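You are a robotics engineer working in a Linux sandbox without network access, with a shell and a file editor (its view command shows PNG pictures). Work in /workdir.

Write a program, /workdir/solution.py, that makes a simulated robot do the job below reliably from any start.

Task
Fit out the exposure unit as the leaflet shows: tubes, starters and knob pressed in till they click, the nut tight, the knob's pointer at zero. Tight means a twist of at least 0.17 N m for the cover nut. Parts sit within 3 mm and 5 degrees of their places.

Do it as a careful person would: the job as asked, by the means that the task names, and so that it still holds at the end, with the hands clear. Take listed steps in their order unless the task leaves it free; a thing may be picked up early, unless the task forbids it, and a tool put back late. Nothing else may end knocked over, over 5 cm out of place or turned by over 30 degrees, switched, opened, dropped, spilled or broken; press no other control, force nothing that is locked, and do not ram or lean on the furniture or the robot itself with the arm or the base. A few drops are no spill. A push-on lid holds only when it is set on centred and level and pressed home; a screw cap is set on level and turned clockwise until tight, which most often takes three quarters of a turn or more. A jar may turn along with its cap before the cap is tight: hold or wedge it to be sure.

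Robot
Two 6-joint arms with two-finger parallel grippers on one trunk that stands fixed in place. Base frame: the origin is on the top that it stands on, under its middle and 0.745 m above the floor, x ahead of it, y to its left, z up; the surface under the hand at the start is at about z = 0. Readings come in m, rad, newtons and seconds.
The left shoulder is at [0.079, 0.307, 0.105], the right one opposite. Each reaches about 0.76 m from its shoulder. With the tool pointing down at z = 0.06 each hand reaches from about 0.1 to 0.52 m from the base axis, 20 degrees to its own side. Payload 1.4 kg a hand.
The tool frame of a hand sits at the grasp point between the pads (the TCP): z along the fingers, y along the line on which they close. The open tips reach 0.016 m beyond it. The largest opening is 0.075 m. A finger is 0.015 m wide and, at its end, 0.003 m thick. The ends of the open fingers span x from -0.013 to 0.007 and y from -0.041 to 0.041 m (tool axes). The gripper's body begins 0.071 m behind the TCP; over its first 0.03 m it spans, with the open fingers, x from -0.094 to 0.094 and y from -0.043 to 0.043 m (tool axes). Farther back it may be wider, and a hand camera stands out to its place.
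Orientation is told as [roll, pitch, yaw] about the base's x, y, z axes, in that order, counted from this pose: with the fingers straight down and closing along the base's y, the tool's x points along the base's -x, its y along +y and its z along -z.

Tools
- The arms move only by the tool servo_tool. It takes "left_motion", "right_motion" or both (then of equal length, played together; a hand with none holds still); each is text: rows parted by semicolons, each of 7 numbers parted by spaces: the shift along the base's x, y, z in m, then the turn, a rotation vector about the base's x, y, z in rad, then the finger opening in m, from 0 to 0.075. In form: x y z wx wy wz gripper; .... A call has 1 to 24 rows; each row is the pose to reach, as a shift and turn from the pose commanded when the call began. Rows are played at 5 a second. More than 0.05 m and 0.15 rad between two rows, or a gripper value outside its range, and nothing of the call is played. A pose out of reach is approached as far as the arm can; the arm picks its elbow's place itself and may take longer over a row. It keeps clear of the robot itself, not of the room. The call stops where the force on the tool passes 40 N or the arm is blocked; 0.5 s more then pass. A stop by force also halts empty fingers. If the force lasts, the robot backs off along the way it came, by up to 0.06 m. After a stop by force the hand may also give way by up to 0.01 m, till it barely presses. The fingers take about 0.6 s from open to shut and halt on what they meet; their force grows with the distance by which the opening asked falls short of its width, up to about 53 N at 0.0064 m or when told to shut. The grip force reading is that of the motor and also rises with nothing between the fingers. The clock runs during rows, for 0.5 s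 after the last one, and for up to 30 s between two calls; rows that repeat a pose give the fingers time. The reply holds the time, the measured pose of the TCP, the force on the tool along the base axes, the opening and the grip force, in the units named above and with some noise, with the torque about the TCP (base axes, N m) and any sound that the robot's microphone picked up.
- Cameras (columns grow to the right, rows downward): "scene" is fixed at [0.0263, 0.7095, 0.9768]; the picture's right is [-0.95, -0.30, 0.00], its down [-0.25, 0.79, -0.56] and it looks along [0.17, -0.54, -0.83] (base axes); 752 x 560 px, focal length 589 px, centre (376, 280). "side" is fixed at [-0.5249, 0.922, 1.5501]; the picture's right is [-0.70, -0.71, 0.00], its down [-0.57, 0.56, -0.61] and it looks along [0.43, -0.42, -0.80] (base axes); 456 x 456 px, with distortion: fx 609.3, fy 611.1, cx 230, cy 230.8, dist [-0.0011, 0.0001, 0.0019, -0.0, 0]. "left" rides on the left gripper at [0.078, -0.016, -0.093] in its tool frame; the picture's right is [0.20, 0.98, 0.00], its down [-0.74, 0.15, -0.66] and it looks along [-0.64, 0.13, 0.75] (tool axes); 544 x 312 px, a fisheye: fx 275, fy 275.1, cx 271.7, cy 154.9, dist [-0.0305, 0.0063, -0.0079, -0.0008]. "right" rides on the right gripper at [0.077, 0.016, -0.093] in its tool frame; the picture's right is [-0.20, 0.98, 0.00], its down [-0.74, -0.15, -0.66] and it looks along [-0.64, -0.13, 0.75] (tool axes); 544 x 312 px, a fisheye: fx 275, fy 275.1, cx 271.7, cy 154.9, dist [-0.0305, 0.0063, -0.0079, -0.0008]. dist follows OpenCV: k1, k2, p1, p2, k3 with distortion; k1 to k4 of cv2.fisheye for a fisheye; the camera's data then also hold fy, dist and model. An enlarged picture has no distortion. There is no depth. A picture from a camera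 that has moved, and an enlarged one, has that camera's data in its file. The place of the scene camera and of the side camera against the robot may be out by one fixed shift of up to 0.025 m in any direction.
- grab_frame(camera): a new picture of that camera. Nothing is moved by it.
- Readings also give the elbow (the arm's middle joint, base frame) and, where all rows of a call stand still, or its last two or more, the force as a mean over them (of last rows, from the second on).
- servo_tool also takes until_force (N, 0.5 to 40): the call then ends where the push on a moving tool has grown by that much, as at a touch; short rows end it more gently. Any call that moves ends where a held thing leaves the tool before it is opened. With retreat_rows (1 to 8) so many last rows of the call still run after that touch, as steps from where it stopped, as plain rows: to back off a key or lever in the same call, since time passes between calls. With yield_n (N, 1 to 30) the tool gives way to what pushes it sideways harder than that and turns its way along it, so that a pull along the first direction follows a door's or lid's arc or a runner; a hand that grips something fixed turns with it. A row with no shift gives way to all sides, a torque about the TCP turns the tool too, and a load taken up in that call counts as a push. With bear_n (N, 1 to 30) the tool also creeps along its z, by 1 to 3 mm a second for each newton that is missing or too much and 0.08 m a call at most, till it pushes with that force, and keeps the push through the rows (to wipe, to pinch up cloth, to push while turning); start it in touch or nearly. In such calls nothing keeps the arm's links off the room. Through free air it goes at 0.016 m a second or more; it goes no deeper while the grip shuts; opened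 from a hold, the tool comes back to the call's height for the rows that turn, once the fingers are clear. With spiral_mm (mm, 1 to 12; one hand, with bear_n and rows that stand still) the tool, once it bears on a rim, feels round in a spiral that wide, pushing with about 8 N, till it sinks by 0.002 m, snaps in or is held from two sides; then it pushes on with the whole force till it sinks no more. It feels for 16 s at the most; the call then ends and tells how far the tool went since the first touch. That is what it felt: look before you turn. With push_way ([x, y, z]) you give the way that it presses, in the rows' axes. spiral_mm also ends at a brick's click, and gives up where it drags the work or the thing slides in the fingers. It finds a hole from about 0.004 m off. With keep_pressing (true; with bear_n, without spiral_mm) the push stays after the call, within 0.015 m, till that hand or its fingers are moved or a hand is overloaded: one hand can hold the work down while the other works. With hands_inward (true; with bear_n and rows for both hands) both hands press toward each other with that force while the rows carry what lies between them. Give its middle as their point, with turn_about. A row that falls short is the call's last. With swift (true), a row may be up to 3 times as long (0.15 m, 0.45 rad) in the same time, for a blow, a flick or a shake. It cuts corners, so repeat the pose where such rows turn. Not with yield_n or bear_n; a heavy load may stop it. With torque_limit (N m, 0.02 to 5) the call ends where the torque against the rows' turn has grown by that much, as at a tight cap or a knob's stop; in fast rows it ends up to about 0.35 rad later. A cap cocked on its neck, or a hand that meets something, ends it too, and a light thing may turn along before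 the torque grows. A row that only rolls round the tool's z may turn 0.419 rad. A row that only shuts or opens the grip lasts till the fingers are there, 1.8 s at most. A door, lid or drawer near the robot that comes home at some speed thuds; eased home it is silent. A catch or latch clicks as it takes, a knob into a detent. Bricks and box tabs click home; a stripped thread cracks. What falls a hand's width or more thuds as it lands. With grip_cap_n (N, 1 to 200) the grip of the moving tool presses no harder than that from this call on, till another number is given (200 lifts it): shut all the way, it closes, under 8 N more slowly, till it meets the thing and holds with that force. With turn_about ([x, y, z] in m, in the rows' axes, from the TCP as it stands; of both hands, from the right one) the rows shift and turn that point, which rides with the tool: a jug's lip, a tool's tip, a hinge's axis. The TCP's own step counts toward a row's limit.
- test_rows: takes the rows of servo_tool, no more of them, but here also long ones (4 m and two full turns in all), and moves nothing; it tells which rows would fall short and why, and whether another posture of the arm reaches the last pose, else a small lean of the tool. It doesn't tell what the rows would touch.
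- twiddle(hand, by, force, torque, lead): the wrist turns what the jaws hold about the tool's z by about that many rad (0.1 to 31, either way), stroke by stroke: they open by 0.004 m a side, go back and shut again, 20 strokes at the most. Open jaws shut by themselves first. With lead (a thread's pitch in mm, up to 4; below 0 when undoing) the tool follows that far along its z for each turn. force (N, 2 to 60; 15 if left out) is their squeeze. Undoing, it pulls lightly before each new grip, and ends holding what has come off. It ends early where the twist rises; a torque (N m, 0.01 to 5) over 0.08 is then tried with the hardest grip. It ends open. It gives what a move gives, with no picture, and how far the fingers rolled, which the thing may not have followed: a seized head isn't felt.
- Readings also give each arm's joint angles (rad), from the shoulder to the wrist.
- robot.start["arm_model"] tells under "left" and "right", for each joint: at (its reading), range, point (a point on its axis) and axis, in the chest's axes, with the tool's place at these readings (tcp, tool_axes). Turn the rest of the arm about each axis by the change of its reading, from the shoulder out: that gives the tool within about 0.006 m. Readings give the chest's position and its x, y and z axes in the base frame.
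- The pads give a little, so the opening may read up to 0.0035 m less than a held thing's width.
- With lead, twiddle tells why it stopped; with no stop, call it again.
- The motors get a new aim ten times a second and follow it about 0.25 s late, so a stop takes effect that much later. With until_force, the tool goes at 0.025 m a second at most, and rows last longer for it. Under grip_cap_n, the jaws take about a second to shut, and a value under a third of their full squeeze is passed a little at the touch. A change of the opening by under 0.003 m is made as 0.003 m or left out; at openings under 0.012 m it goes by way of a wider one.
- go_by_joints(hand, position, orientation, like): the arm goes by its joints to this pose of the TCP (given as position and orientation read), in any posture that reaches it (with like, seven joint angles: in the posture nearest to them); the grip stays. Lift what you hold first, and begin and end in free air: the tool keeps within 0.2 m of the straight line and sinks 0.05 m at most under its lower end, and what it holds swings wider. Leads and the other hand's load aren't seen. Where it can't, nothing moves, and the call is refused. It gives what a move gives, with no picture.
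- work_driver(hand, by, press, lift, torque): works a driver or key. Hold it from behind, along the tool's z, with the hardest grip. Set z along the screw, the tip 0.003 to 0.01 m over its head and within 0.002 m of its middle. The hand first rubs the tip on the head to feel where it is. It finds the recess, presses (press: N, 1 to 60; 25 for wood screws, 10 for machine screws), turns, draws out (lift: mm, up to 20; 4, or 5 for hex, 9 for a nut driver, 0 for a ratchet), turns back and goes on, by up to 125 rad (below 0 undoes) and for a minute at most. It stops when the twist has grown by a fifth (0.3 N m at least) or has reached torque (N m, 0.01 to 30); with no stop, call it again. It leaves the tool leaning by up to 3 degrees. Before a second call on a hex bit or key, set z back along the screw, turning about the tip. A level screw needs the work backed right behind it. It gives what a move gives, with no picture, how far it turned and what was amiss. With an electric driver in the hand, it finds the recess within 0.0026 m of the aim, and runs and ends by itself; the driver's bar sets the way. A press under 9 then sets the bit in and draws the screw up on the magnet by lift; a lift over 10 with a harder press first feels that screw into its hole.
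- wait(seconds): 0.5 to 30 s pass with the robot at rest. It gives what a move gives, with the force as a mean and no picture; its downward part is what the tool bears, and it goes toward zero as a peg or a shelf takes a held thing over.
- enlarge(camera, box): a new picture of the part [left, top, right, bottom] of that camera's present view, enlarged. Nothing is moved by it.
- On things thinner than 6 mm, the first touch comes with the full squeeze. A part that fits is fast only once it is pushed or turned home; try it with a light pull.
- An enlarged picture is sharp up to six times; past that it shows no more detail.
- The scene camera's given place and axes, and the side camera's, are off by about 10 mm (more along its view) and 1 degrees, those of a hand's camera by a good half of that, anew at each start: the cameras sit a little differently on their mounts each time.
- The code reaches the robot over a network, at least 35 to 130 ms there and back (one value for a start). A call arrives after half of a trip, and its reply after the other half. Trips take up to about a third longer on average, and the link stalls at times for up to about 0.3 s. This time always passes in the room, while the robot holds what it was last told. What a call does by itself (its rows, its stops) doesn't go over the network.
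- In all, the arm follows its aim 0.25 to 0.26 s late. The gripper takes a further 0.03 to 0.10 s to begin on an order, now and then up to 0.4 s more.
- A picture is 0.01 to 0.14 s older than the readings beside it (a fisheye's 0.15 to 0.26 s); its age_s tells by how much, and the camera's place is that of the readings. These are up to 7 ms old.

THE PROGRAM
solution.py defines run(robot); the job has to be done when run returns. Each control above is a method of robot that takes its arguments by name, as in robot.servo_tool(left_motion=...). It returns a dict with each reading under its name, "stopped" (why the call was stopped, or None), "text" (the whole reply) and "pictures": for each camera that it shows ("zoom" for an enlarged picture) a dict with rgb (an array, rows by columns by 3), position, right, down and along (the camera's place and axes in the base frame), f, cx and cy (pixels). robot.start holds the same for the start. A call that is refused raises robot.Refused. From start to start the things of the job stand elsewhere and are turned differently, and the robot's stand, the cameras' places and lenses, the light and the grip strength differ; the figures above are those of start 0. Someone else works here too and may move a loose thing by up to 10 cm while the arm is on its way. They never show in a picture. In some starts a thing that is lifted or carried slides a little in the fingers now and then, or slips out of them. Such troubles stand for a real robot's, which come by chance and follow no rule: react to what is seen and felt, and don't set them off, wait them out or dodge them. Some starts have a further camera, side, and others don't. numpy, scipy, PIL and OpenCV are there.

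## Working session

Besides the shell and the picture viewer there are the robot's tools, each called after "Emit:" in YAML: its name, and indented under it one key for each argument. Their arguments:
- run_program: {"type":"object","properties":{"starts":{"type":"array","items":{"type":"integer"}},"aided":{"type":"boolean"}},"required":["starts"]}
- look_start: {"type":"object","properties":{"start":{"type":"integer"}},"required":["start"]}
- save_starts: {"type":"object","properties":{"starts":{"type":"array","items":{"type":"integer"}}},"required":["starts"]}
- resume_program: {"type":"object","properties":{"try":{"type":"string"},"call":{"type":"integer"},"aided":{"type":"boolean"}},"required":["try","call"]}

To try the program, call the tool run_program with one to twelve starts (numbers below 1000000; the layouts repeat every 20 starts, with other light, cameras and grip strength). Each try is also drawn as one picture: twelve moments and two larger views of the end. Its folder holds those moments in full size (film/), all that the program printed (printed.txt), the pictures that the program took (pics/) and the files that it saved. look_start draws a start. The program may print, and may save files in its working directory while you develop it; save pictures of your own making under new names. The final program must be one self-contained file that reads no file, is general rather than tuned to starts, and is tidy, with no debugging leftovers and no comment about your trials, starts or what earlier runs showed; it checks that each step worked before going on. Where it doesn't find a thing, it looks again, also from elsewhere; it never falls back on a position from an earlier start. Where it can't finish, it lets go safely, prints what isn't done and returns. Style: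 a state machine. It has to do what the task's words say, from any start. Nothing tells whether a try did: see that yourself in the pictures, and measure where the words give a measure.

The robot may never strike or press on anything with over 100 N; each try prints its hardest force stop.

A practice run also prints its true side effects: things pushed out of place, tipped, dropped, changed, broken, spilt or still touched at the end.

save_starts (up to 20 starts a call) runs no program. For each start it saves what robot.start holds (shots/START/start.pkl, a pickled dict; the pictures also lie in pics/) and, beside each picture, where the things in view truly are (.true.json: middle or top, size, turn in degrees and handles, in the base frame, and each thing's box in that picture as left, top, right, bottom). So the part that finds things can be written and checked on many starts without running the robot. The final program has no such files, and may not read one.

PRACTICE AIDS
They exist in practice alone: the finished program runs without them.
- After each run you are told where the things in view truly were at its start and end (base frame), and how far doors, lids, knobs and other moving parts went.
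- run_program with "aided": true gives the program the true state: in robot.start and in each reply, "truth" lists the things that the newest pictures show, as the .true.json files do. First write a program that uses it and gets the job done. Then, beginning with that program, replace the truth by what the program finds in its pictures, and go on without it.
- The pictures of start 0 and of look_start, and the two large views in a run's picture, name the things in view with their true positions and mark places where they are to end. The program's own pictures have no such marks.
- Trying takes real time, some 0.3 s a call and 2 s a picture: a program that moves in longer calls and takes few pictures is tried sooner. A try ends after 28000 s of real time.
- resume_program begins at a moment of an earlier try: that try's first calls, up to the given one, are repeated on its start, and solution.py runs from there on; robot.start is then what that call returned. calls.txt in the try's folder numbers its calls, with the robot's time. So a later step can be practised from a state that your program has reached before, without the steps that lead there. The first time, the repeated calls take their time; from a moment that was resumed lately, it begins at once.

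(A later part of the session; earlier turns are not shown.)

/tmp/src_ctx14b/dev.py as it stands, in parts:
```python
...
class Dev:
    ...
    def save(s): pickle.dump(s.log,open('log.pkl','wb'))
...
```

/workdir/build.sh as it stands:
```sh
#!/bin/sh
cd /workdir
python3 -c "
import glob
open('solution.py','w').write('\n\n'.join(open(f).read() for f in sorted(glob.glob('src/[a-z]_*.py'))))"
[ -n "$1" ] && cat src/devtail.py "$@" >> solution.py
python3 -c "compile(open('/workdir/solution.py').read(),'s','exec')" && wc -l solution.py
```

Emit:
run_program:
  starts: [200,201,202,204,205,207,208,210,211,213,216,219]

```text
start 200: the program ran to its end; ended at 1609 s after 676 calls; force stops 0; side effects: none; picture: runs/028_start200/film.png
truly, at the start (base frame, m): reflector middle [0.472, -0.3, 0.021], turned -106.0 degrees; timer cover middle [0.39, -0.117, 0.022], turned -90.0 degrees; framed pane middle [0.506, 0.464, 0.018], turned -87.0 degrees; cover nut middle [0.177, -0.223, 0.017], turned 39.0 degrees; timer knob middle [0.198, -0.288, 0.018], turned -22.0 degrees; ultraviolet tube middle [0.166, 0.425, 0.028], turned -90.0 degrees; lamp starter middle [0.289, -0.208, 0.02], turned -168.0 degrees; ultraviolet tube middle [0.202, 0.425, 0.028], turned -90.0 degrees; lamp starter middle [0.245, -0.229, 0.027], turned -90.0 degrees; ultraviolet tube middle [0.238, 0.425, 0.028], turned -90.0 degrees; lamp starter middle [0.248, -0.268, 0.02], turned -114.0 degrees; ultraviolet tube middle [0.274, 0.425, 0.028], turned -90.0 degrees; lamp starter middle [0.233, -0.361, 0.02], turned 162.0 degrees; tube rest middle [0.22, 0.425, 0.018], turned -90.0 degrees; exposure unit job board middle [0.42, 0.1, 0.005], turned -90.0 degrees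; exposure unit middle [0.33, 0.1, 0.042], turned -90.0 degrees
truly, at the end (base frame, m): reflector middle [0.331, 0.142, 0.027], turned -90.0 degrees; timer cover middle [0.329, -0.022, 0.069], turned -90.0 degrees; framed pane middle [0.329, 0.141, 0.065], turned 90.0 degrees; cover nut middle [0.33, -0.022, 0.072], turned -140.0 degrees; timer knob middle [0.273, -0.022, 0.073], turned -90.0 degrees; ultraviolet tube middle [0.301, 0.141, 0.037], turned 90.0 degrees; lamp starter middle [0.306, -0.022, 0.035], turned -156.0 degrees; ultraviolet tube middle [0.397, 0.141, 0.037], turned 90.0 degrees; lamp starter middle [0.261, -0.022, 0.035], turned -151.0 degrees; ultraviolet tube middle [0.359, 0.141, 0.037], turned 90.0 degrees; lamp starter middle [0.399, -0.022, 0.035], turned 172.0 degrees; ultraviolet tube middle [0.263, 0.141, 0.037], turned 90.0 degrees; lamp starter middle [0.354, -0.022, 0.035], turned -156.0 degrees; tube rest middle [0.218, 0.425, 0.018], turned -90.0 degrees; exposure unit middle [0.33, 0.1, 0.042], turned -90.0 degrees; exposure unit job board middle [0.42, 0.1, 0.005], turned -90.0 degrees
The exposure unit is fitted out.

start 201: the program ran to its end; ended at 1709 s after 712 calls; force stops 0; side effects: none; picture: runs/028_start201/film.png
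truly, at the start (base frame, m): reflector middle [0.429, -0.336, 0.021], turned -45.0 degrees; timer cover middle [0.39, -0.117, 0.022], turned -90.0 degrees; framed pane middle [0.431, 0.502, 0.018], turned 103.0 degrees; cover nut middle [0.183, -0.128, 0.017], turned 113.0 degrees; timer knob middle [0.194, -0.299, 0.018], turned 32.0 degrees; ultraviolet tube middle [0.166, 0.425, 0.028], turned -90.0 degrees; lamp starter middle [0.241, -0.098, 0.02], turned -138.0 degrees; ultraviolet tube middle [0.202, 0.425, 0.028], turned -90.0 degrees; lamp starter middle [0.228, -0.16, 0.02], turned -176.0 degrees; ultraviolet tube middle [0.238, 0.425, 0.028], turned -90.0 degrees; lamp starter middle [0.262, -0.282, 0.02], turned -164.0 degrees; ultraviolet tube middle [0.274, 0.425, 0.028], turned -90.0 degrees; lamp starter middle [0.232, -0.398, 0.011], turned -100.0 degrees; tube rest middle [0.22, 0.425, 0.018], turned -90.0 degrees; exposure unit middle [0.33, 0.1, 0.042], turned -90.0 degrees; exposure unit job board middle [0.42, 0.1, 0.005], turned -90.0 degrees
truly, at the end (base frame, m): reflector middle [0.33, 0.141, 0.027], turned 90.0 degrees; timer cover middle [0.33, -0.022, 0.069], turned -90.0 degrees; framed pane middle [0.329, 0.14, 0.065], turned -90.0 degrees; cover nut middle [0.33, -0.022, 0.072], turned 66.0 degrees; timer knob middle [0.274, -0.022, 0.073], turned -89.0 degrees; ultraviolet tube middle [0.359, 0.141, 0.037], turned 90.0 degrees; lamp starter middle [0.261, -0.022, 0.035], turned -179.0 degrees; ultraviolet tube middle [0.263, 0.141, 0.037], turned 90.0 degrees; lamp starter middle [0.354, -0.022, 0.035], turned 172.0 degrees; ultraviolet tube middle [0.301, 0.141, 0.037], turned 90.0 degrees; lamp starter middle [0.306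, -0.022, 0.035], turned -173.0 degrees; ultraviolet tube middle [0.397, 0.141, 0.037], turned 90.0 degrees; lamp starter middle [0.399, -0.022, 0.035], turned 35.0 degrees; tube rest middle [0.22, 0.425, 0.018], turned -90.0 degrees; exposure unit middle [0.33, 0.1, 0.042], turned -90.0 degrees; exposure unit job board middle [0.42, 0.1, 0.005], turned -90.0 degrees
The exposure unit is fitted out.

start 202: the program ran to its end; ended at 1691 s after 736 calls; force stops 0; side effects: none; picture: runs/028_start202/film.png
truly, at the start (base frame, m): reflector middle [0.468, -0.276, 0.021], turned -20.0 degrees; timer cover middle [0.44, -0.067, 0.022], turned -90.0 degrees; framed pane middle [0.541, 0.527, 0.018], turned -58.0 degrees; cover nut middle [0.195, -0.081, 0.017], turned 61.0 degrees; timer knob middle [0.194, -0.234, 0.018], turned 126.0 degrees; ultraviolet tube middle [0.216, 0.475, 0.028], turned -90.0 degrees; lamp starter middle [0.27, -0.079, 0.02], turned -108.0 degrees; ultraviolet tube middle [0.252, 0.475, 0.028], turned -90.0 degrees; lamp starter middle [0.277, -0.17, 0.02], turned -109.0 degrees; ultraviolet tube middle [0.288, 0.475, 0.028], turned -90.0 degrees; lamp starter middle [0.321, -0.233, 0.02], turned -64.0 degrees; ultraviolet tube middle [0.324, 0.475, 0.028], turned -90.0 degrees; lamp starter middle [0.321, -0.407, 0.011], turned -67.0 degrees; tube rest middle [0.27, 0.475, 0.018], turned -90.0 degrees; exposure unit middle [0.38, 0.15, 0.042], turned -90.0 degrees; exposure unit job board middle [0.47, 0.15, 0.005], turned -90.0 degrees
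truly, at the end (base frame, m): reflector middle [0.379, 0.19, 0.027], turned 90.0 degrees; timer cover middle [0.379, 0.028, 0.069], turned -90.0 degrees; framed pane middle [0.38, 0.191, 0.065], turned -90.0 degrees; cover nut middle [0.38, 0.028, 0.072], turned 26.0 degrees; timer knob middle [0.323, 0.028, 0.073], turned -90.0 degrees; ultraviolet tube middle [0.313, 0.191, 0.037], turned 90.0 degrees; lamp starter middle [0.404, 0.028, 0.035], turned -165.0 degrees; ultraviolet tube middle [0.409, 0.191, 0.037], turned 90.0 degrees; lamp starter middle [0.356, 0.028, 0.035], turned -162.0 degrees; ultraviolet tube middle [0.447, 0.191, 0.037], turned 90.0 degrees; lamp starter middle [0.311, 0.028, 0.035], turned 177.0 degrees; ultraviolet tube middle [0.351, 0.191, 0.037], turned 90.0 degrees; lamp starter middle [0.449, 0.028, 0.035], turned -79.0 degrees; tube rest middle [0.271, 0.475, 0.018], turned -90.0 degrees; exposure unit middle [0.38, 0.15, 0.042], turned -90.0 degrees; exposure unit job board middle [0.47, 0.15, 0.005], turned -90.0 degrees
Setback: the timer cover is not where it was.
The exposure unit is fitted out.

start 204: the program ran to its end; ended at 1683 s after 716 calls; force stops 0; side effects: none; picture: runs/028_start204/film.png
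truly, at the start (base frame, m): reflector middle [0.538, -0.217, 0.021], turned -93.0 degrees; timer cover middle [0.195, 0.077, 0.022], turned 178.0 degrees; framed pane middle [0.462, 0.486, 0.018], turned -90.0 degrees; cover nut middle [0.213, -0.055, 0.017], turned 100.0 degrees; timer knob middle [0.186, -0.244, 0.018], turned -122.0 degrees; ultraviolet tube middle [0.216, 0.475, 0.028], turned -90.0 degrees; lamp starter middle [0.287, -0.071, 0.02], turned -155.0 degrees; ultraviolet tube middle [0.252, 0.475, 0.028], turned -90.0 degrees; lamp starter middle [0.316, -0.118, 0.02], turned -179.0 degrees; ultraviolet tube middle [0.288, 0.475, 0.028], turned -90.0 degrees; lamp starter middle [0.291, -0.198, 0.02], turned -44.0 degrees; ultraviolet tube middle [0.324, 0.475, 0.028], turned -90.0 degrees; lamp starter middle [0.344, -0.288, 0.02], turned -38.0 degrees; tube rest middle [0.27, 0.475, 0.018], turned -90.0 degrees; exposure unit middle [0.38, 0.15, 0.042], turned -90.0 degrees; exposure unit job board middle [0.47, 0.15, 0.005], turned -90.0 degrees
truly, at the end (base frame, m): reflector middle [0.379, 0.189, 0.027], turned 90.0 degrees; timer cover middle [0.379, 0.027, 0.069], turned -90.0 degrees; framed pane middle [0.381, 0.191, 0.065], turned -90.0 degrees; cover nut middle [0.38, 0.028, 0.072], turned 82.0 degrees; timer knob middle [0.323, 0.027, 0.073], turned -92.0 degrees; ultraviolet tube middle [0.447, 0.191, 0.037], turned 90.0 degrees; lamp starter middle [0.356, 0.028, 0.035], turned -178.0 degrees; ultraviolet tube middle [0.313, 0.191, 0.037], turned 90.0 degrees; lamp starter middle [0.311, 0.028, 0.035], turned -169.0 degrees; ultraviolet tube middle [0.409, 0.191, 0.037], turned 90.0 degrees; lamp starter middle [0.404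, 0.028, 0.035], turned -177.0 degrees; ultraviolet tube middle [0.351, 0.191, 0.037], turned 90.0 degrees; lamp starter middle [0.449, 0.028, 0.035], turned -106.0 degrees; tube rest middle [0.27, 0.475, 0.018], turned -90.0 degrees; exposure unit middle [0.38, 0.15, 0.042], turned -90.0 degrees; exposure unit job board middle [0.47, 0.15, 0.005], turned -90.0 degrees
The exposure unit is fitted out.

start 205: the program ran to its end; ended at 2045 s after 881 calls; force stops 0; side effects: none; picture: runs/028_start205/film.png
truly, at the start (base frame, m): reflector middle [0.465, -0.142, 0.021], turned -15.0 degrees; timer cover middle [0.44, 0.033, 0.022], turned -90.0 degrees; framed pane middle [0.534, 0.647, 0.018], turned -106.0 degrees; cover nut middle [0.165, -0.05, 0.011], turned 75.0 degrees; timer knob middle [0.235, -0.125, 0.018], turned -160.0 degrees; ultraviolet tube middle [0.216, 0.575, 0.028], turned -90.0 degrees; lamp starter middle [0.256, 0.057, 0.02], turned -159.0 degrees; ultraviolet tube middle [0.252, 0.575, 0.028], turned -90.0 degrees; lamp starter middle [0.297, -0.001, 0.02], turned -59.0 degrees; ultraviolet tube middle [0.288, 0.575, 0.028], turned -90.0 degrees; lamp starter middle [0.307, -0.155, 0.02], turned 14.0 degrees; ultraviolet tube middle [0.324, 0.575, 0.028], turned -90.0 degrees; lamp starter middle [0.28, -0.202, 0.02], turned -108.0 degrees; exposure unit middle [0.38, 0.25, 0.042], turned -90.0 degrees; exposure unit job board middle [0.47, 0.25, 0.005], turned -90.0 degrees; exposure unit leaflet middle [0.651, 0.25, 0.142], turned -90.0 degrees
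truly, at the end (base frame, m): reflector middle [0.38, 0.29, 0.027], turned -90.0 degrees; timer cover middle [0.381, 0.127, 0.069], turned -90.0 degrees; framed pane middle [0.38, 0.291, 0.065], turned -90.0 degrees; cover nut middle [0.38, 0.128, 0.072], turned 122.0 degrees; timer knob middle [0.325, 0.127, 0.073], turned -89.0 degrees; ultraviolet tube middle [0.409, 0.291, 0.037], turned 90.0 degrees; lamp starter middle [0.311, 0.128, 0.035], turned -178.0 degrees; ultraviolet tube middle [0.313, 0.291, 0.037], turned 90.0 degrees; lamp starter middle [0.404, 0.128, 0.035], turned 43.0 degrees; ultraviolet tube middle [0.447, 0.291, 0.037], turned 90.0 degrees; lamp starter middle [0.449, 0.128, 0.035], turned -50.0 degrees; ultraviolet tube middle [0.351, 0.291, 0.037], turned 90.0 degrees; lamp starter middle [0.356, 0.128, 0.035], turned -166.0 degrees; tube rest middle [0.269, 0.575, 0.018], turned -90.0 degrees; exposure unit middle [0.38, 0.25, 0.042], turned -90.0 degrees; exposure unit job board middle [0.47, 0.25, 0.005], turned -90.0 degrees
Setback: the right arm was stopped: stopped in row 7 (right hand): the held thing left the tool; the commanded pose is now the measured one.
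Setback: the nut is not where it was.
Setback: the right arm was stopped: stopped in row 8 (right hand): the held thing left the tool; the commanded pose is now the measured one.
Setback: something holds the left hand back.
Setback: something holds the left hand back.
The exposure unit is fitted out.

start 207: the program ran to its end; ended at 1542 s after 663 calls; force stops 0; side effects: none; picture: runs/028_start207/film.png
truly, at the start (base frame, m): reflector middle [0.485, -0.359, 0.021], turned 150.0 degrees; timer cover middle [0.44, -0.167, 0.022], turned -90.0 degrees; framed pane middle [0.497, 0.429, 0.018], turned -163.0 degrees; cover nut middle [0.175, -0.063, 0.01], turned -33.0 degrees; timer knob middle [0.235, -0.325, 0.018], turned -160.0 degrees; ultraviolet tube middle [0.216, 0.375, 0.028], turned -90.0 degrees; lamp starter middle [0.263, -0.215, 0.02], turned 134.0 degrees; ultraviolet tube middle [0.252, 0.375, 0.028], turned -90.0 degrees; lamp starter middle [0.313, -0.279, 0.02], turned 67.0 degrees; ultraviolet tube middle [0.288, 0.375, 0.028], turned -90.0 degrees; lamp starter middle [0.295, -0.333, 0.027], turned -90.0 degrees; ultraviolet tube middle [0.324, 0.375, 0.028], turned -90.0 degrees; lamp starter middle [0.284, -0.379, 0.02], turned 108.0 degrees; tube rest middle [0.27, 0.375, 0.018], turned -90.0 degrees; exposure unit middle [0.38, 0.05, 0.042], turned -90.0 degrees; exposure unit job board middle [0.47, 0.05, 0.005], turned -90.0 degrees
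truly, at the end (base frame, m): reflector middle [0.382, 0.093, 0.027], turned -90.0 degrees; timer cover middle [0.38, -0.072, 0.069], turned -90.0 degrees; framed pane middle [0.381, 0.09, 0.065], turned 90.0 degrees; cover nut middle [0.38, -0.072, 0.072], turned 152.0 degrees; timer knob middle [0.324, -0.071, 0.073], turned -89.0 degrees; ultraviolet tube middle [0.313, 0.091, 0.037], turned 90.0 degrees; lamp starter middle [0.356, -0.072, 0.035], turned -177.0 degrees; ultraviolet tube middle [0.409, 0.091, 0.037], turned 90.0 degrees; lamp starter middle [0.449, -0.072, 0.035], turned -53.0 degrees; ultraviolet tube middle [0.351, 0.091, 0.037], turned 90.0 degrees; lamp starter middle [0.311, -0.072, 0.035], turned -135.0 degrees; ultraviolet tube middle [0.447, 0.091, 0.037], turned 90.0 degrees; lamp starter middle [0.404, -0.072, 0.035], turned -27.0 degrees; tube rest middle [0.271, 0.375, 0.018], turned -90.0 degrees; exposure unit middle [0.38, 0.05, 0.042], turned -90.0 degrees
Setback: the starter is not where it was.
The exposure unit is fitted out.

start 208: the program ran to its end; ended at 1472 s after 661 calls; force stops 0; side effects: none; picture: runs/028_start208/film.png
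truly, at the start (base frame, m): reflector middle [0.467, -0.283, 0.021], turned -108.0 degrees; timer cover middle [0.44, -0.067, 0.022], turned -90.0 degrees; framed pane middle [0.544, 0.534, 0.018], turned -121.0 degrees; cover nut middle [0.188, -0.075, 0.017], turned 163.0 degrees; timer knob middle [0.235, -0.225, 0.018], turned -160.0 degrees; ultraviolet tube middle [0.216, 0.475, 0.028], turned -90.0 degrees; lamp starter middle [0.289, -0.071, 0.02], turned 163.0 degrees; ultraviolet tube middle [0.252, 0.475, 0.028], turned -90.0 degrees; lamp starter middle [0.295, -0.179, 0.027], turned -90.0 degrees; ultraviolet tube middle [0.288, 0.475, 0.028], turned -90.0 degrees; lamp starter middle [0.295, -0.233, 0.027], turned -90.0 degrees; ultraviolet tube middle [0.324, 0.475, 0.028], turned -90.0 degrees; lamp starter middle [0.253, -0.292, 0.02], turned -46.0 degrees; tube rest middle [0.27, 0.475, 0.018], turned -90.0 degrees; exposure unit middle [0.38, 0.15, 0.042], turned -90.0 degrees; exposure unit job board middle [0.47, 0.15, 0.005], turned -90.0 degrees
truly, at the end (base frame, m): reflector middle [0.38, 0.192, 0.027], turned -90.0 degrees; timer cover middle [0.379, 0.028, 0.069], turned -90.0 degrees; framed pane middle [0.379, 0.19, 0.065], turned -90.0 degrees; cover nut middle [0.38, 0.028, 0.072], turned 127.0 degrees; timer knob middle [0.323, 0.028, 0.073], turned -90.0 degrees; ultraviolet tube middle [0.351, 0.191, 0.037], turned 90.0 degrees; lamp starter middle [0.404, 0.028, 0.035], turned -164.0 degrees; ultraviolet tube middle [0.313, 0.191, 0.037], turned 90.0 degrees; lamp starter middle [0.356, 0.028, 0.035], turned -167.0 degrees; ultraviolet tube middle [0.447, 0.191, 0.037], turned 90.0 degrees; lamp starter middle [0.311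, 0.028, 0.035], turned -105.0 degrees; ultraviolet tube middle [0.409, 0.191, 0.037], turned 90.0 degrees; lamp starter middle [0.449, 0.028, 0.035], turned -105.0 degrees; tube rest middle [0.27, 0.475, 0.018], turned -90.0 degrees; exposure unit middle [0.38, 0.15, 0.042], turned -90.0 degrees; exposure unit job board middle [0.47, 0.15, 0.005], turned -90.0 degrees
The exposure unit is fitted out.

start 210: the program ran to its end; ended at 1604 s after 692 calls; force stops 0; side effects: none; picture: runs/028_start210/film.png
truly, at the start (base frame, m): reflector middle [0.491, -0.319, 0.021], turned 90.0 degrees; timer cover middle [0.44, -0.167, 0.022], turned -90.0 degrees; framed pane middle [0.508, 0.469, 0.018], turned -59.0 degrees; cover nut middle [0.227, -0.163, 0.017], turned 156.0 degrees; timer knob middle [0.223, -0.31, 0.018], turned 108.0 degrees; ultraviolet tube middle [0.216, 0.375, 0.028], turned -90.0 degrees; lamp starter middle [0.252, -0.233, 0.02], turned -23.0 degrees; ultraviolet tube middle [0.252, 0.375, 0.028], turned -90.0 degrees; lamp starter middle [0.295, -0.279, 0.027], turned -90.0 degrees; ultraviolet tube middle [0.288, 0.375, 0.028], turned -90.0 degrees; lamp starter middle [0.295, -0.333, 0.027], turned -90.0 degrees; ultraviolet tube middle [0.324, 0.375, 0.028], turned -90.0 degrees; lamp starter middle [0.264, -0.403, 0.02], turned 31.0 degrees; tube rest middle [0.27, 0.375, 0.018], turned -90.0 degrees; exposure unit middle [0.38, 0.05, 0.042], turned -90.0 degrees; exposure unit job board middle [0.47, 0.05, 0.005], turned -90.0 degrees
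truly, at the end (base frame, m): reflector middle [0.381, 0.091, 0.027], turned -90.0 degrees; timer cover middle [0.381, -0.071, 0.069], turned -90.0 degrees; framed pane middle [0.381, 0.09, 0.065], turned -90.0 degrees; cover nut middle [0.38, -0.072, 0.072], turned 47.0 degrees; timer knob middle [0.325, -0.071, 0.073], turned -90.0 degrees; ultraviolet tube middle [0.409, 0.091, 0.037], turned 90.0 degrees; lamp starter middle [0.449, -0.072, 0.035], turned 179.0 degrees; ultraviolet tube middle [0.351, 0.091, 0.037], turned 90.0 degrees; lamp starter middle [0.356, -0.072, 0.035], turned -150.0 degrees; ultraviolet tube middle [0.313, 0.091, 0.037], turned 90.0 degrees; lamp starter middle [0.311, -0.072, 0.035], turned -135.0 degrees; ultraviolet tube middle [0.447, 0.091, 0.037], turned 90.0 degrees; lamp starter middle [0.404, -0.072, 0.035], turned -164.0 degrees; tube rest middle [0.27, 0.375, 0.018], turned -90.0 degrees; exposure unit middle [0.38, 0.05, 0.042], turned -90.0 degrees
Setback: the right arm was stopped: stopped in row 5 (right hand): the held thing left the tool; the commanded pose is now the measured one.
The exposure unit is fitted out.

start 211: the program ran to its end; ended at 1648 s after 725 calls; force stops 0; side effects: none; picture: runs/028_start211/film.png
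truly, at the start (base frame, m): reflector middle [0.523, -0.155, 0.021], turned 17.0 degrees; timer cover middle [0.44, 0.033, 0.022], turned -90.0 degrees; framed pane middle [0.549, 0.613, 0.018], turned 90.0 degrees; cover nut middle [0.209, -0.027, 0.017], turned 65.0 degrees; timer knob middle [0.235, -0.159, 0.018], turned 100.0 degrees; ultraviolet tube middle [0.216, 0.575, 0.028], turned -90.0 degrees; lamp starter middle [0.266, 0.048, 0.02], turned -16.0 degrees; ultraviolet tube middle [0.252, 0.575, 0.028], turned -90.0 degrees; lamp starter middle [0.339, -0.087, 0.02], turned 0.0 degrees; ultraviolet tube middle [0.288, 0.575, 0.028], turned -90.0 degrees; lamp starter middle [0.295, -0.133, 0.027], turned -90.0 degrees; ultraviolet tube middle [0.324, 0.575, 0.028], turned -90.0 degrees; lamp starter middle [0.329, -0.19, 0.02], turned -154.0 degrees; exposure unit middle [0.38, 0.25, 0.042], turned -90.0 degrees; exposure unit job board middle [0.47, 0.25, 0.005], turned -90.0 degrees; exposure unit leaflet middle [0.651, 0.25, 0.142], turned -90.0 degrees
truly, at the end (base frame, m): reflector middle [0.38, 0.291, 0.027], turned -91.0 degrees; timer cover middle [0.38, 0.129, 0.069], turned -90.0 degrees; framed pane middle [0.379, 0.291, 0.065], turned 90.0 degrees; cover nut middle [0.38, 0.128, 0.072], turned 168.0 degrees; timer knob middle [0.324, 0.129, 0.073], turned -89.0 degrees; ultraviolet tube middle [0.447, 0.291, 0.037], turned 90.0 degrees; lamp starter middle [0.404, 0.128, 0.035], turned -152.0 degrees; ultraviolet tube middle [0.409, 0.291, 0.037], turned -90.0 degrees; ultraviolet tube middle [0.351, 0.291, 0.037], turned -90.0 degrees; ultraviolet tube middle [0.313, 0.291, 0.037], turned 90.0 degrees; lamp starter middle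 [0.311, 0.128, 0.035], turned 44.0 degrees; tube rest middle [0.27, 0.575, 0.018], turned -90.0 degrees; exposure unit middle [0.38, 0.25, 0.042], turned -90.0 degrees; exposure unit job board middle [0.47, 0.25, 0.005], turned -90.0 degrees
Setback: the starter is not where it was.
The exposure unit is fitted out.

start 213: the program ran to its end; ended at 1691 s after 706 calls; force stops 0; side effects: none; picture: runs/028_start213/film.png
truly, at the start (base frame, m): reflector middle [0.485, -0.279, 0.021], turned -179.0 degrees; timer cover middle [0.39, -0.117, 0.022], turned -90.0 degrees; framed pane middle [0.471, 0.472, 0.018], turned -14.0 degrees; cover nut middle [0.155, -0.224, 0.017], turned -178.0 degrees; timer knob middle [0.152, -0.275, 0.018], turned 80.0 degrees; ultraviolet tube middle [0.166, 0.425, 0.028], turned -90.0 degrees; lamp starter middle [0.201, -0.137, 0.02], turned -141.0 degrees; ultraviolet tube middle [0.202, 0.425, 0.028], turned -90.0 degrees; lamp starter middle [0.254, -0.182, 0.02], turned 72.0 degrees; ultraviolet tube middle [0.238, 0.425, 0.028], turned -90.0 degrees; lamp starter middle [0.207, -0.336, 0.02], turned 12.0 degrees; ultraviolet tube middle [0.274, 0.425, 0.028], turned -90.0 degrees; lamp starter middle [0.28, -0.362, 0.02], turned -164.0 degrees; tube rest middle [0.22, 0.425, 0.018], turned -90.0 degrees; exposure unit middle [0.33, 0.1, 0.042], turned -90.0 degrees; exposure unit job board middle [0.42, 0.1, 0.005], turned -90.0 degrees
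truly, at the end (base frame, m): reflector middle [0.329, 0.142, 0.027], turned -90.0 degrees; timer cover middle [0.329, -0.022, 0.069], turned -90.0 degrees; framed pane middle [0.331, 0.142, 0.065], turned -90.0 degrees; cover nut middle [0.33, -0.022, 0.072], turned -40.0 degrees; timer knob middle [0.273, -0.022, 0.073], turned -91.0 degrees; ultraviolet tube middle [0.397, 0.141, 0.037], turned 90.0 degrees; lamp starter middle [0.306, -0.022, 0.035], turned 173.0 degrees; ultraviolet tube middle [0.301, 0.141, 0.037], turned 90.0 degrees; lamp starter middle [0.261, -0.022, 0.035], turned -171.0 degrees; ultraviolet tube middle [0.359, 0.141, 0.037], turned 90.0 degrees; lamp starter middle [0.399, -0.022, 0.035], turned 180.0 degrees; ultraviolet tube middle [0.263, 0.141, 0.037], turned 90.0 degrees; lamp starter middle [0.354, -0.022, 0.035], turned 174.0 degrees; tube rest middle [0.22, 0.425, 0.018], turned -90.0 degrees; exposure unit middle [0.33, 0.1, 0.042], turned -90.0 degrees; exposure unit job board middle [0.42, 0.1, 0.005], turned -90.0 degrees
Setback: the pane does not sit in its place.
The exposure unit is fitted out.

start 216: the program ran to its end; ended at 1950 s after 777 calls; force stops 0; side effects: none; picture: runs/028_start216/film.png
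truly, at the start (base frame, m): reflector middle [0.483, -0.2, 0.021], turned 92.0 degrees; timer cover middle [0.44, 0.033, 0.022], turned -90.0 degrees; framed pane middle [0.515, 0.61, 0.018], turned -91.0 degrees; cover nut middle [0.216, -0.03, 0.017], turned -113.0 degrees; timer knob middle [0.208, -0.139, 0.018], turned 5.0 degrees; ultraviolet tube middle [0.216, 0.575, 0.028], turned -90.0 degrees; lamp starter middle [0.268, 0.006, 0.02], turned -144.0 degrees; ultraviolet tube middle [0.252, 0.575, 0.028], turned -90.0 degrees; lamp starter middle [0.295, -0.079, 0.027], turned -90.0 degrees; ultraviolet tube middle [0.288, 0.575, 0.028], turned -90.0 degrees; lamp starter middle [0.302, -0.117, 0.02], turned -149.0 degrees; ultraviolet tube middle [0.324, 0.575, 0.028], turned -90.0 degrees; lamp starter middle [0.288, -0.171, 0.02], turned 43.0 degrees; exposure unit middle [0.38, 0.25, 0.042], turned -90.0 degrees; exposure unit job board middle [0.47, 0.25, 0.005], turned -90.0 degrees; exposure unit leaflet middle [0.651, 0.25, 0.142], turned -90.0 degrees
truly, at the end (base frame, m): reflector middle [0.379, 0.29, 0.027], turned 90.0 degrees; timer cover middle [0.38, 0.128, 0.069], turned -90.0 degrees; framed pane middle [0.38, 0.291, 0.065], turned -90.0 degrees; cover nut middle [0.381, 0.128, 0.072], turned -173.0 degrees; timer knob middle [0.324, 0.129, 0.073], turned -90.0 degrees; ultraviolet tube middle [0.409, 0.291, 0.037], turned 90.0 degrees; lamp starter middle [0.357, 0.128, 0.035], turned -43.0 degrees; ultraviolet tube middle [0.313, 0.291, 0.037], turned 90.0 degrees; lamp starter middle [0.312, 0.128, 0.035], turned -27.0 degrees; ultraviolet tube middle [0.447, 0.291, 0.037], turned 90.0 degrees; ultraviolet tube middle [0.351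, 0.291, 0.037], turned -90.0 degrees; lamp starter middle [0.45, 0.128, 0.035], turned -153.0 degrees; tube rest middle [0.27, 0.575, 0.018], turned -90.0 degrees; exposure unit middle [0.381, 0.25, 0.042], turned -90.0 degrees; exposure unit job board middle [0.47, 0.25, 0.005], turned -90.0 degrees
Setback: the left arm was stopped: stopped in row 9 (left hand): the held thing left the tool; the commanded pose is now the measured one.
Setback: the timer cover is not where it was.
Setback: no timer cover was found.
The exposure unit is fitted out.

start 219: the program ran to its end; ended at 1588 s after 678 calls; force stops 0; side effects: none; picture: runs/028_start219/film.png
truly, at the start (base frame, m): reflector middle [0.463, -0.196, 0.021], turned 88.0 degrees; timer cover middle [0.178, 0.03, 0.021], turned -165.0 degrees; framed pane middle [0.504, 0.651, 0.018], turned -72.0 degrees; cover nut middle [0.164, -0.103, 0.011], turned 88.0 degrees; timer knob middle [0.25, -0.148, 0.018], turned 57.0 degrees; ultraviolet tube middle [0.216, 0.575, 0.028], turned -90.0 degrees; lamp starter middle [0.29, 0.005, 0.02], turned 167.0 degrees; ultraviolet tube middle [0.252, 0.575, 0.028], turned -90.0 degrees; lamp starter middle [0.267, -0.059, 0.02], turned -122.0 degrees; ultraviolet tube middle [0.288, 0.575, 0.028], turned -90.0 degrees; lamp starter middle [0.295, -0.133, 0.027], turned -90.0 degrees; ultraviolet tube middle [0.324, 0.575, 0.028], turned -90.0 degrees; lamp starter middle [0.295, -0.187, 0.027], turned -90.0 degrees; exposure unit middle [0.38, 0.25, 0.042], turned -90.0 degrees; exposure unit job board middle [0.47, 0.25, 0.005], turned -90.0 degrees; exposure unit leaflet middle [0.651, 0.25, 0.142], turned -90.0 degrees
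truly, at the end (base frame, m): reflector middle [0.381, 0.29, 0.027], turned -90.0 degrees; timer cover middle [0.381, 0.128, 0.069], turned -90.0 degrees; framed pane middle [0.381, 0.291, 0.065], turned -90.0 degrees; cover nut middle [0.38, 0.128, 0.072], turned -129.0 degrees; timer knob middle [0.325, 0.127, 0.073], turned -92.0 degrees; ultraviolet tube middle [0.313, 0.291, 0.037], turned 90.0 degrees; lamp starter middle [0.449, 0.128, 0.035], turned -12.0 degrees; ultraviolet tube middle [0.351, 0.291, 0.037], turned 90.0 degrees; lamp starter middle [0.311, 0.128, 0.035], turned -26.0 degrees; ultraviolet tube middle [0.409, 0.291, 0.037], turned 90.0 degrees; lamp starter middle [0.404, 0.128, 0.035], turned -60.0 degrees; ultraviolet tube middle [0.447, 0.291, 0.037], turned 90.0 degrees; tube rest middle [0.271, 0.575, 0.018], turned -90.0 degrees; exposure unit middle [0.38, 0.25, 0.042], turned -90.0 degrees; exposure unit job board middle [0.47, 0.25, 0.005], turned -90.0 degrees
The exposure unit is fitted out.
```

```bash
cd /workdir; ls runs/028_start211 runs/028_start211/film; cat runs/028_start205/printed.txt | cut -c1-150
```

```text
runs/028_start211:
calls.txt
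film
film.png
pics
printed.txt
solution.py

runs/028_start211/film:
00_0s.png
01_47s.png
02_88s.png
03_191s.png
04_276s.png
05_401s.png
06_554s.png
07_773s.png
08_1013s.png
09_1253s.png
10_1464s.png
11_1648s.png
Setback: the right arm was stopped: stopped in row 7 (right hand): the held thing left the tool; the commanded pose is now the measured one.
Setback: the nut is not where it was.
Setback: the right arm was stopped: stopped in row 8 (right hand): the held thing left the tool; the commanded pose is now the measured one.
Setback: something holds the left hand back.
Setback: something holds the left hand back.
The exposure unit is fitted out.
```

View /workdir/runs/028_start211/film.png

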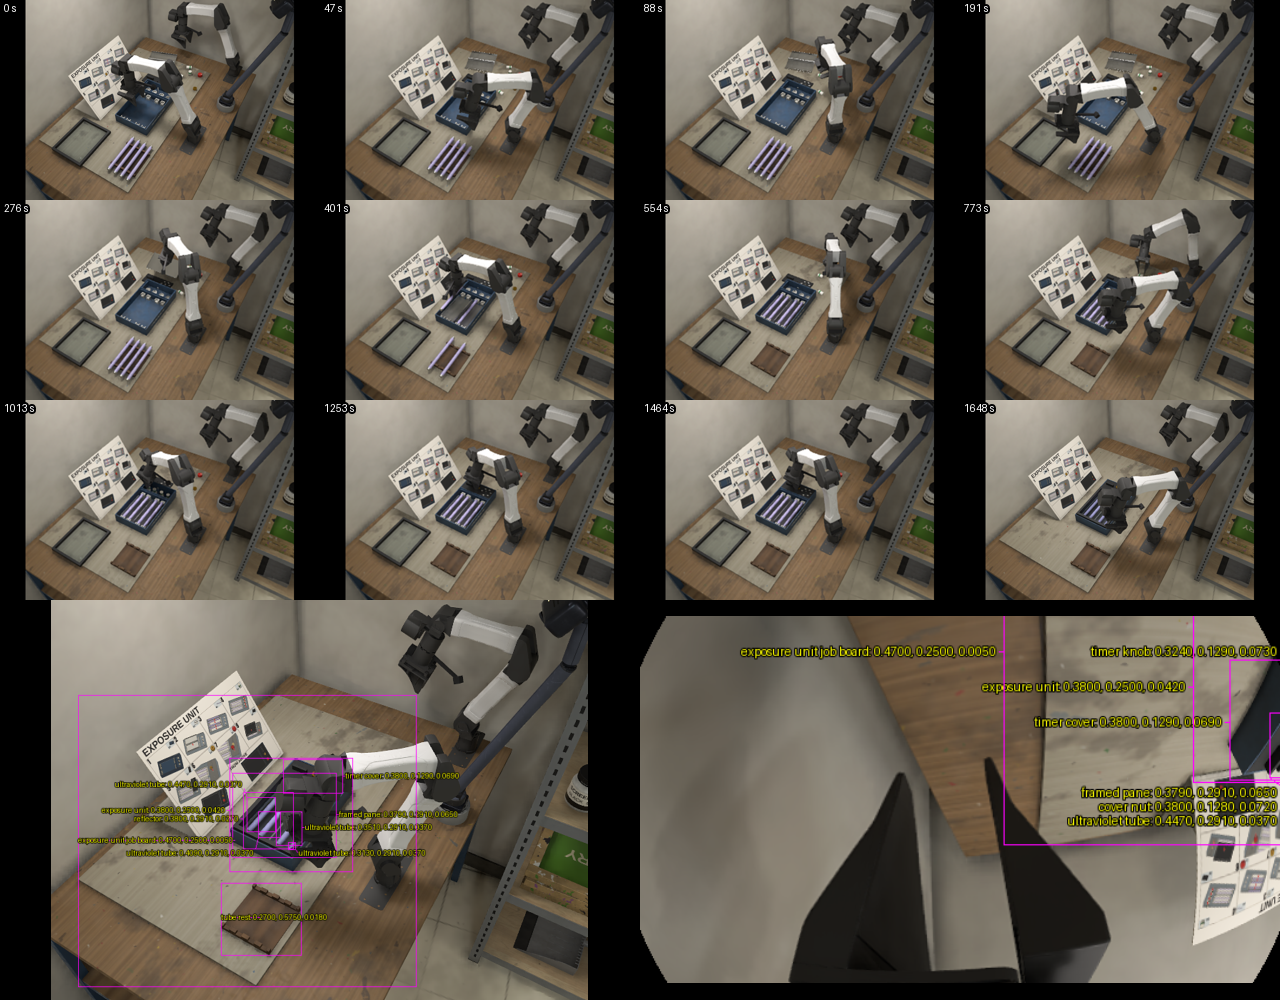

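```bash
cd /workdir && cat > /tmp/insp.py <<'EOF'
import sys,glob,os
from PIL import Image, ImageDraw
runs=sys.argv[1:]; W=Image.new('RGB',(544*3,312*((len(runs)+2)//3)))
for i,run in enumerate(runs):
    calls=[l.split()[3] for l in open(run+'/calls.txt') if l[0].isdigit()]
    files=sorted([f for f in glob.glob(run+'/pics/*.png') if not os.path.basename(f).startswith('000')],key=lambda f:int(os.path.basename(f).split('_')[0]))
    s=''.join({'grab_frame':'g','enlarge':'e'}.get(c,'s') for c in calls)
    k=s.rfind('gegege'); n=sum(c!='s' for c in s[:k])
    im=Image.open(files[n]).convert('RGB'); ImageDraw.Draw(im).text((5,5),run,fill='yellow'); W.paste(im,(i%3*544,i//3*312))
W.save('/tmp/v.png')
EOF
python3 /tmp/insp.py runs/028_start211 runs/028_start216 runs/028_start219
```

```text
(no output)
```

View /tmp/v.png

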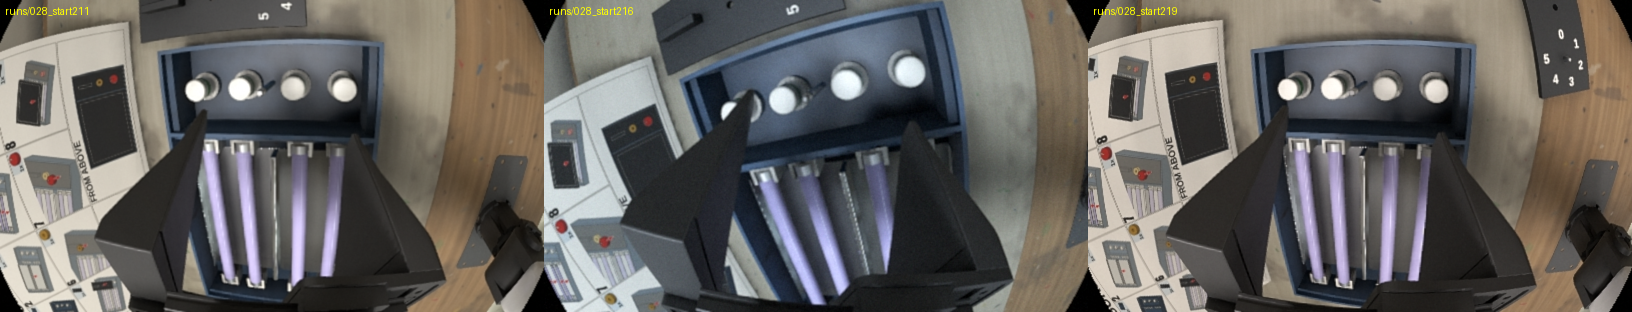

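```bash
cd /workdir
./build.sh /dev/null
```

```text
2303 solution.py
```

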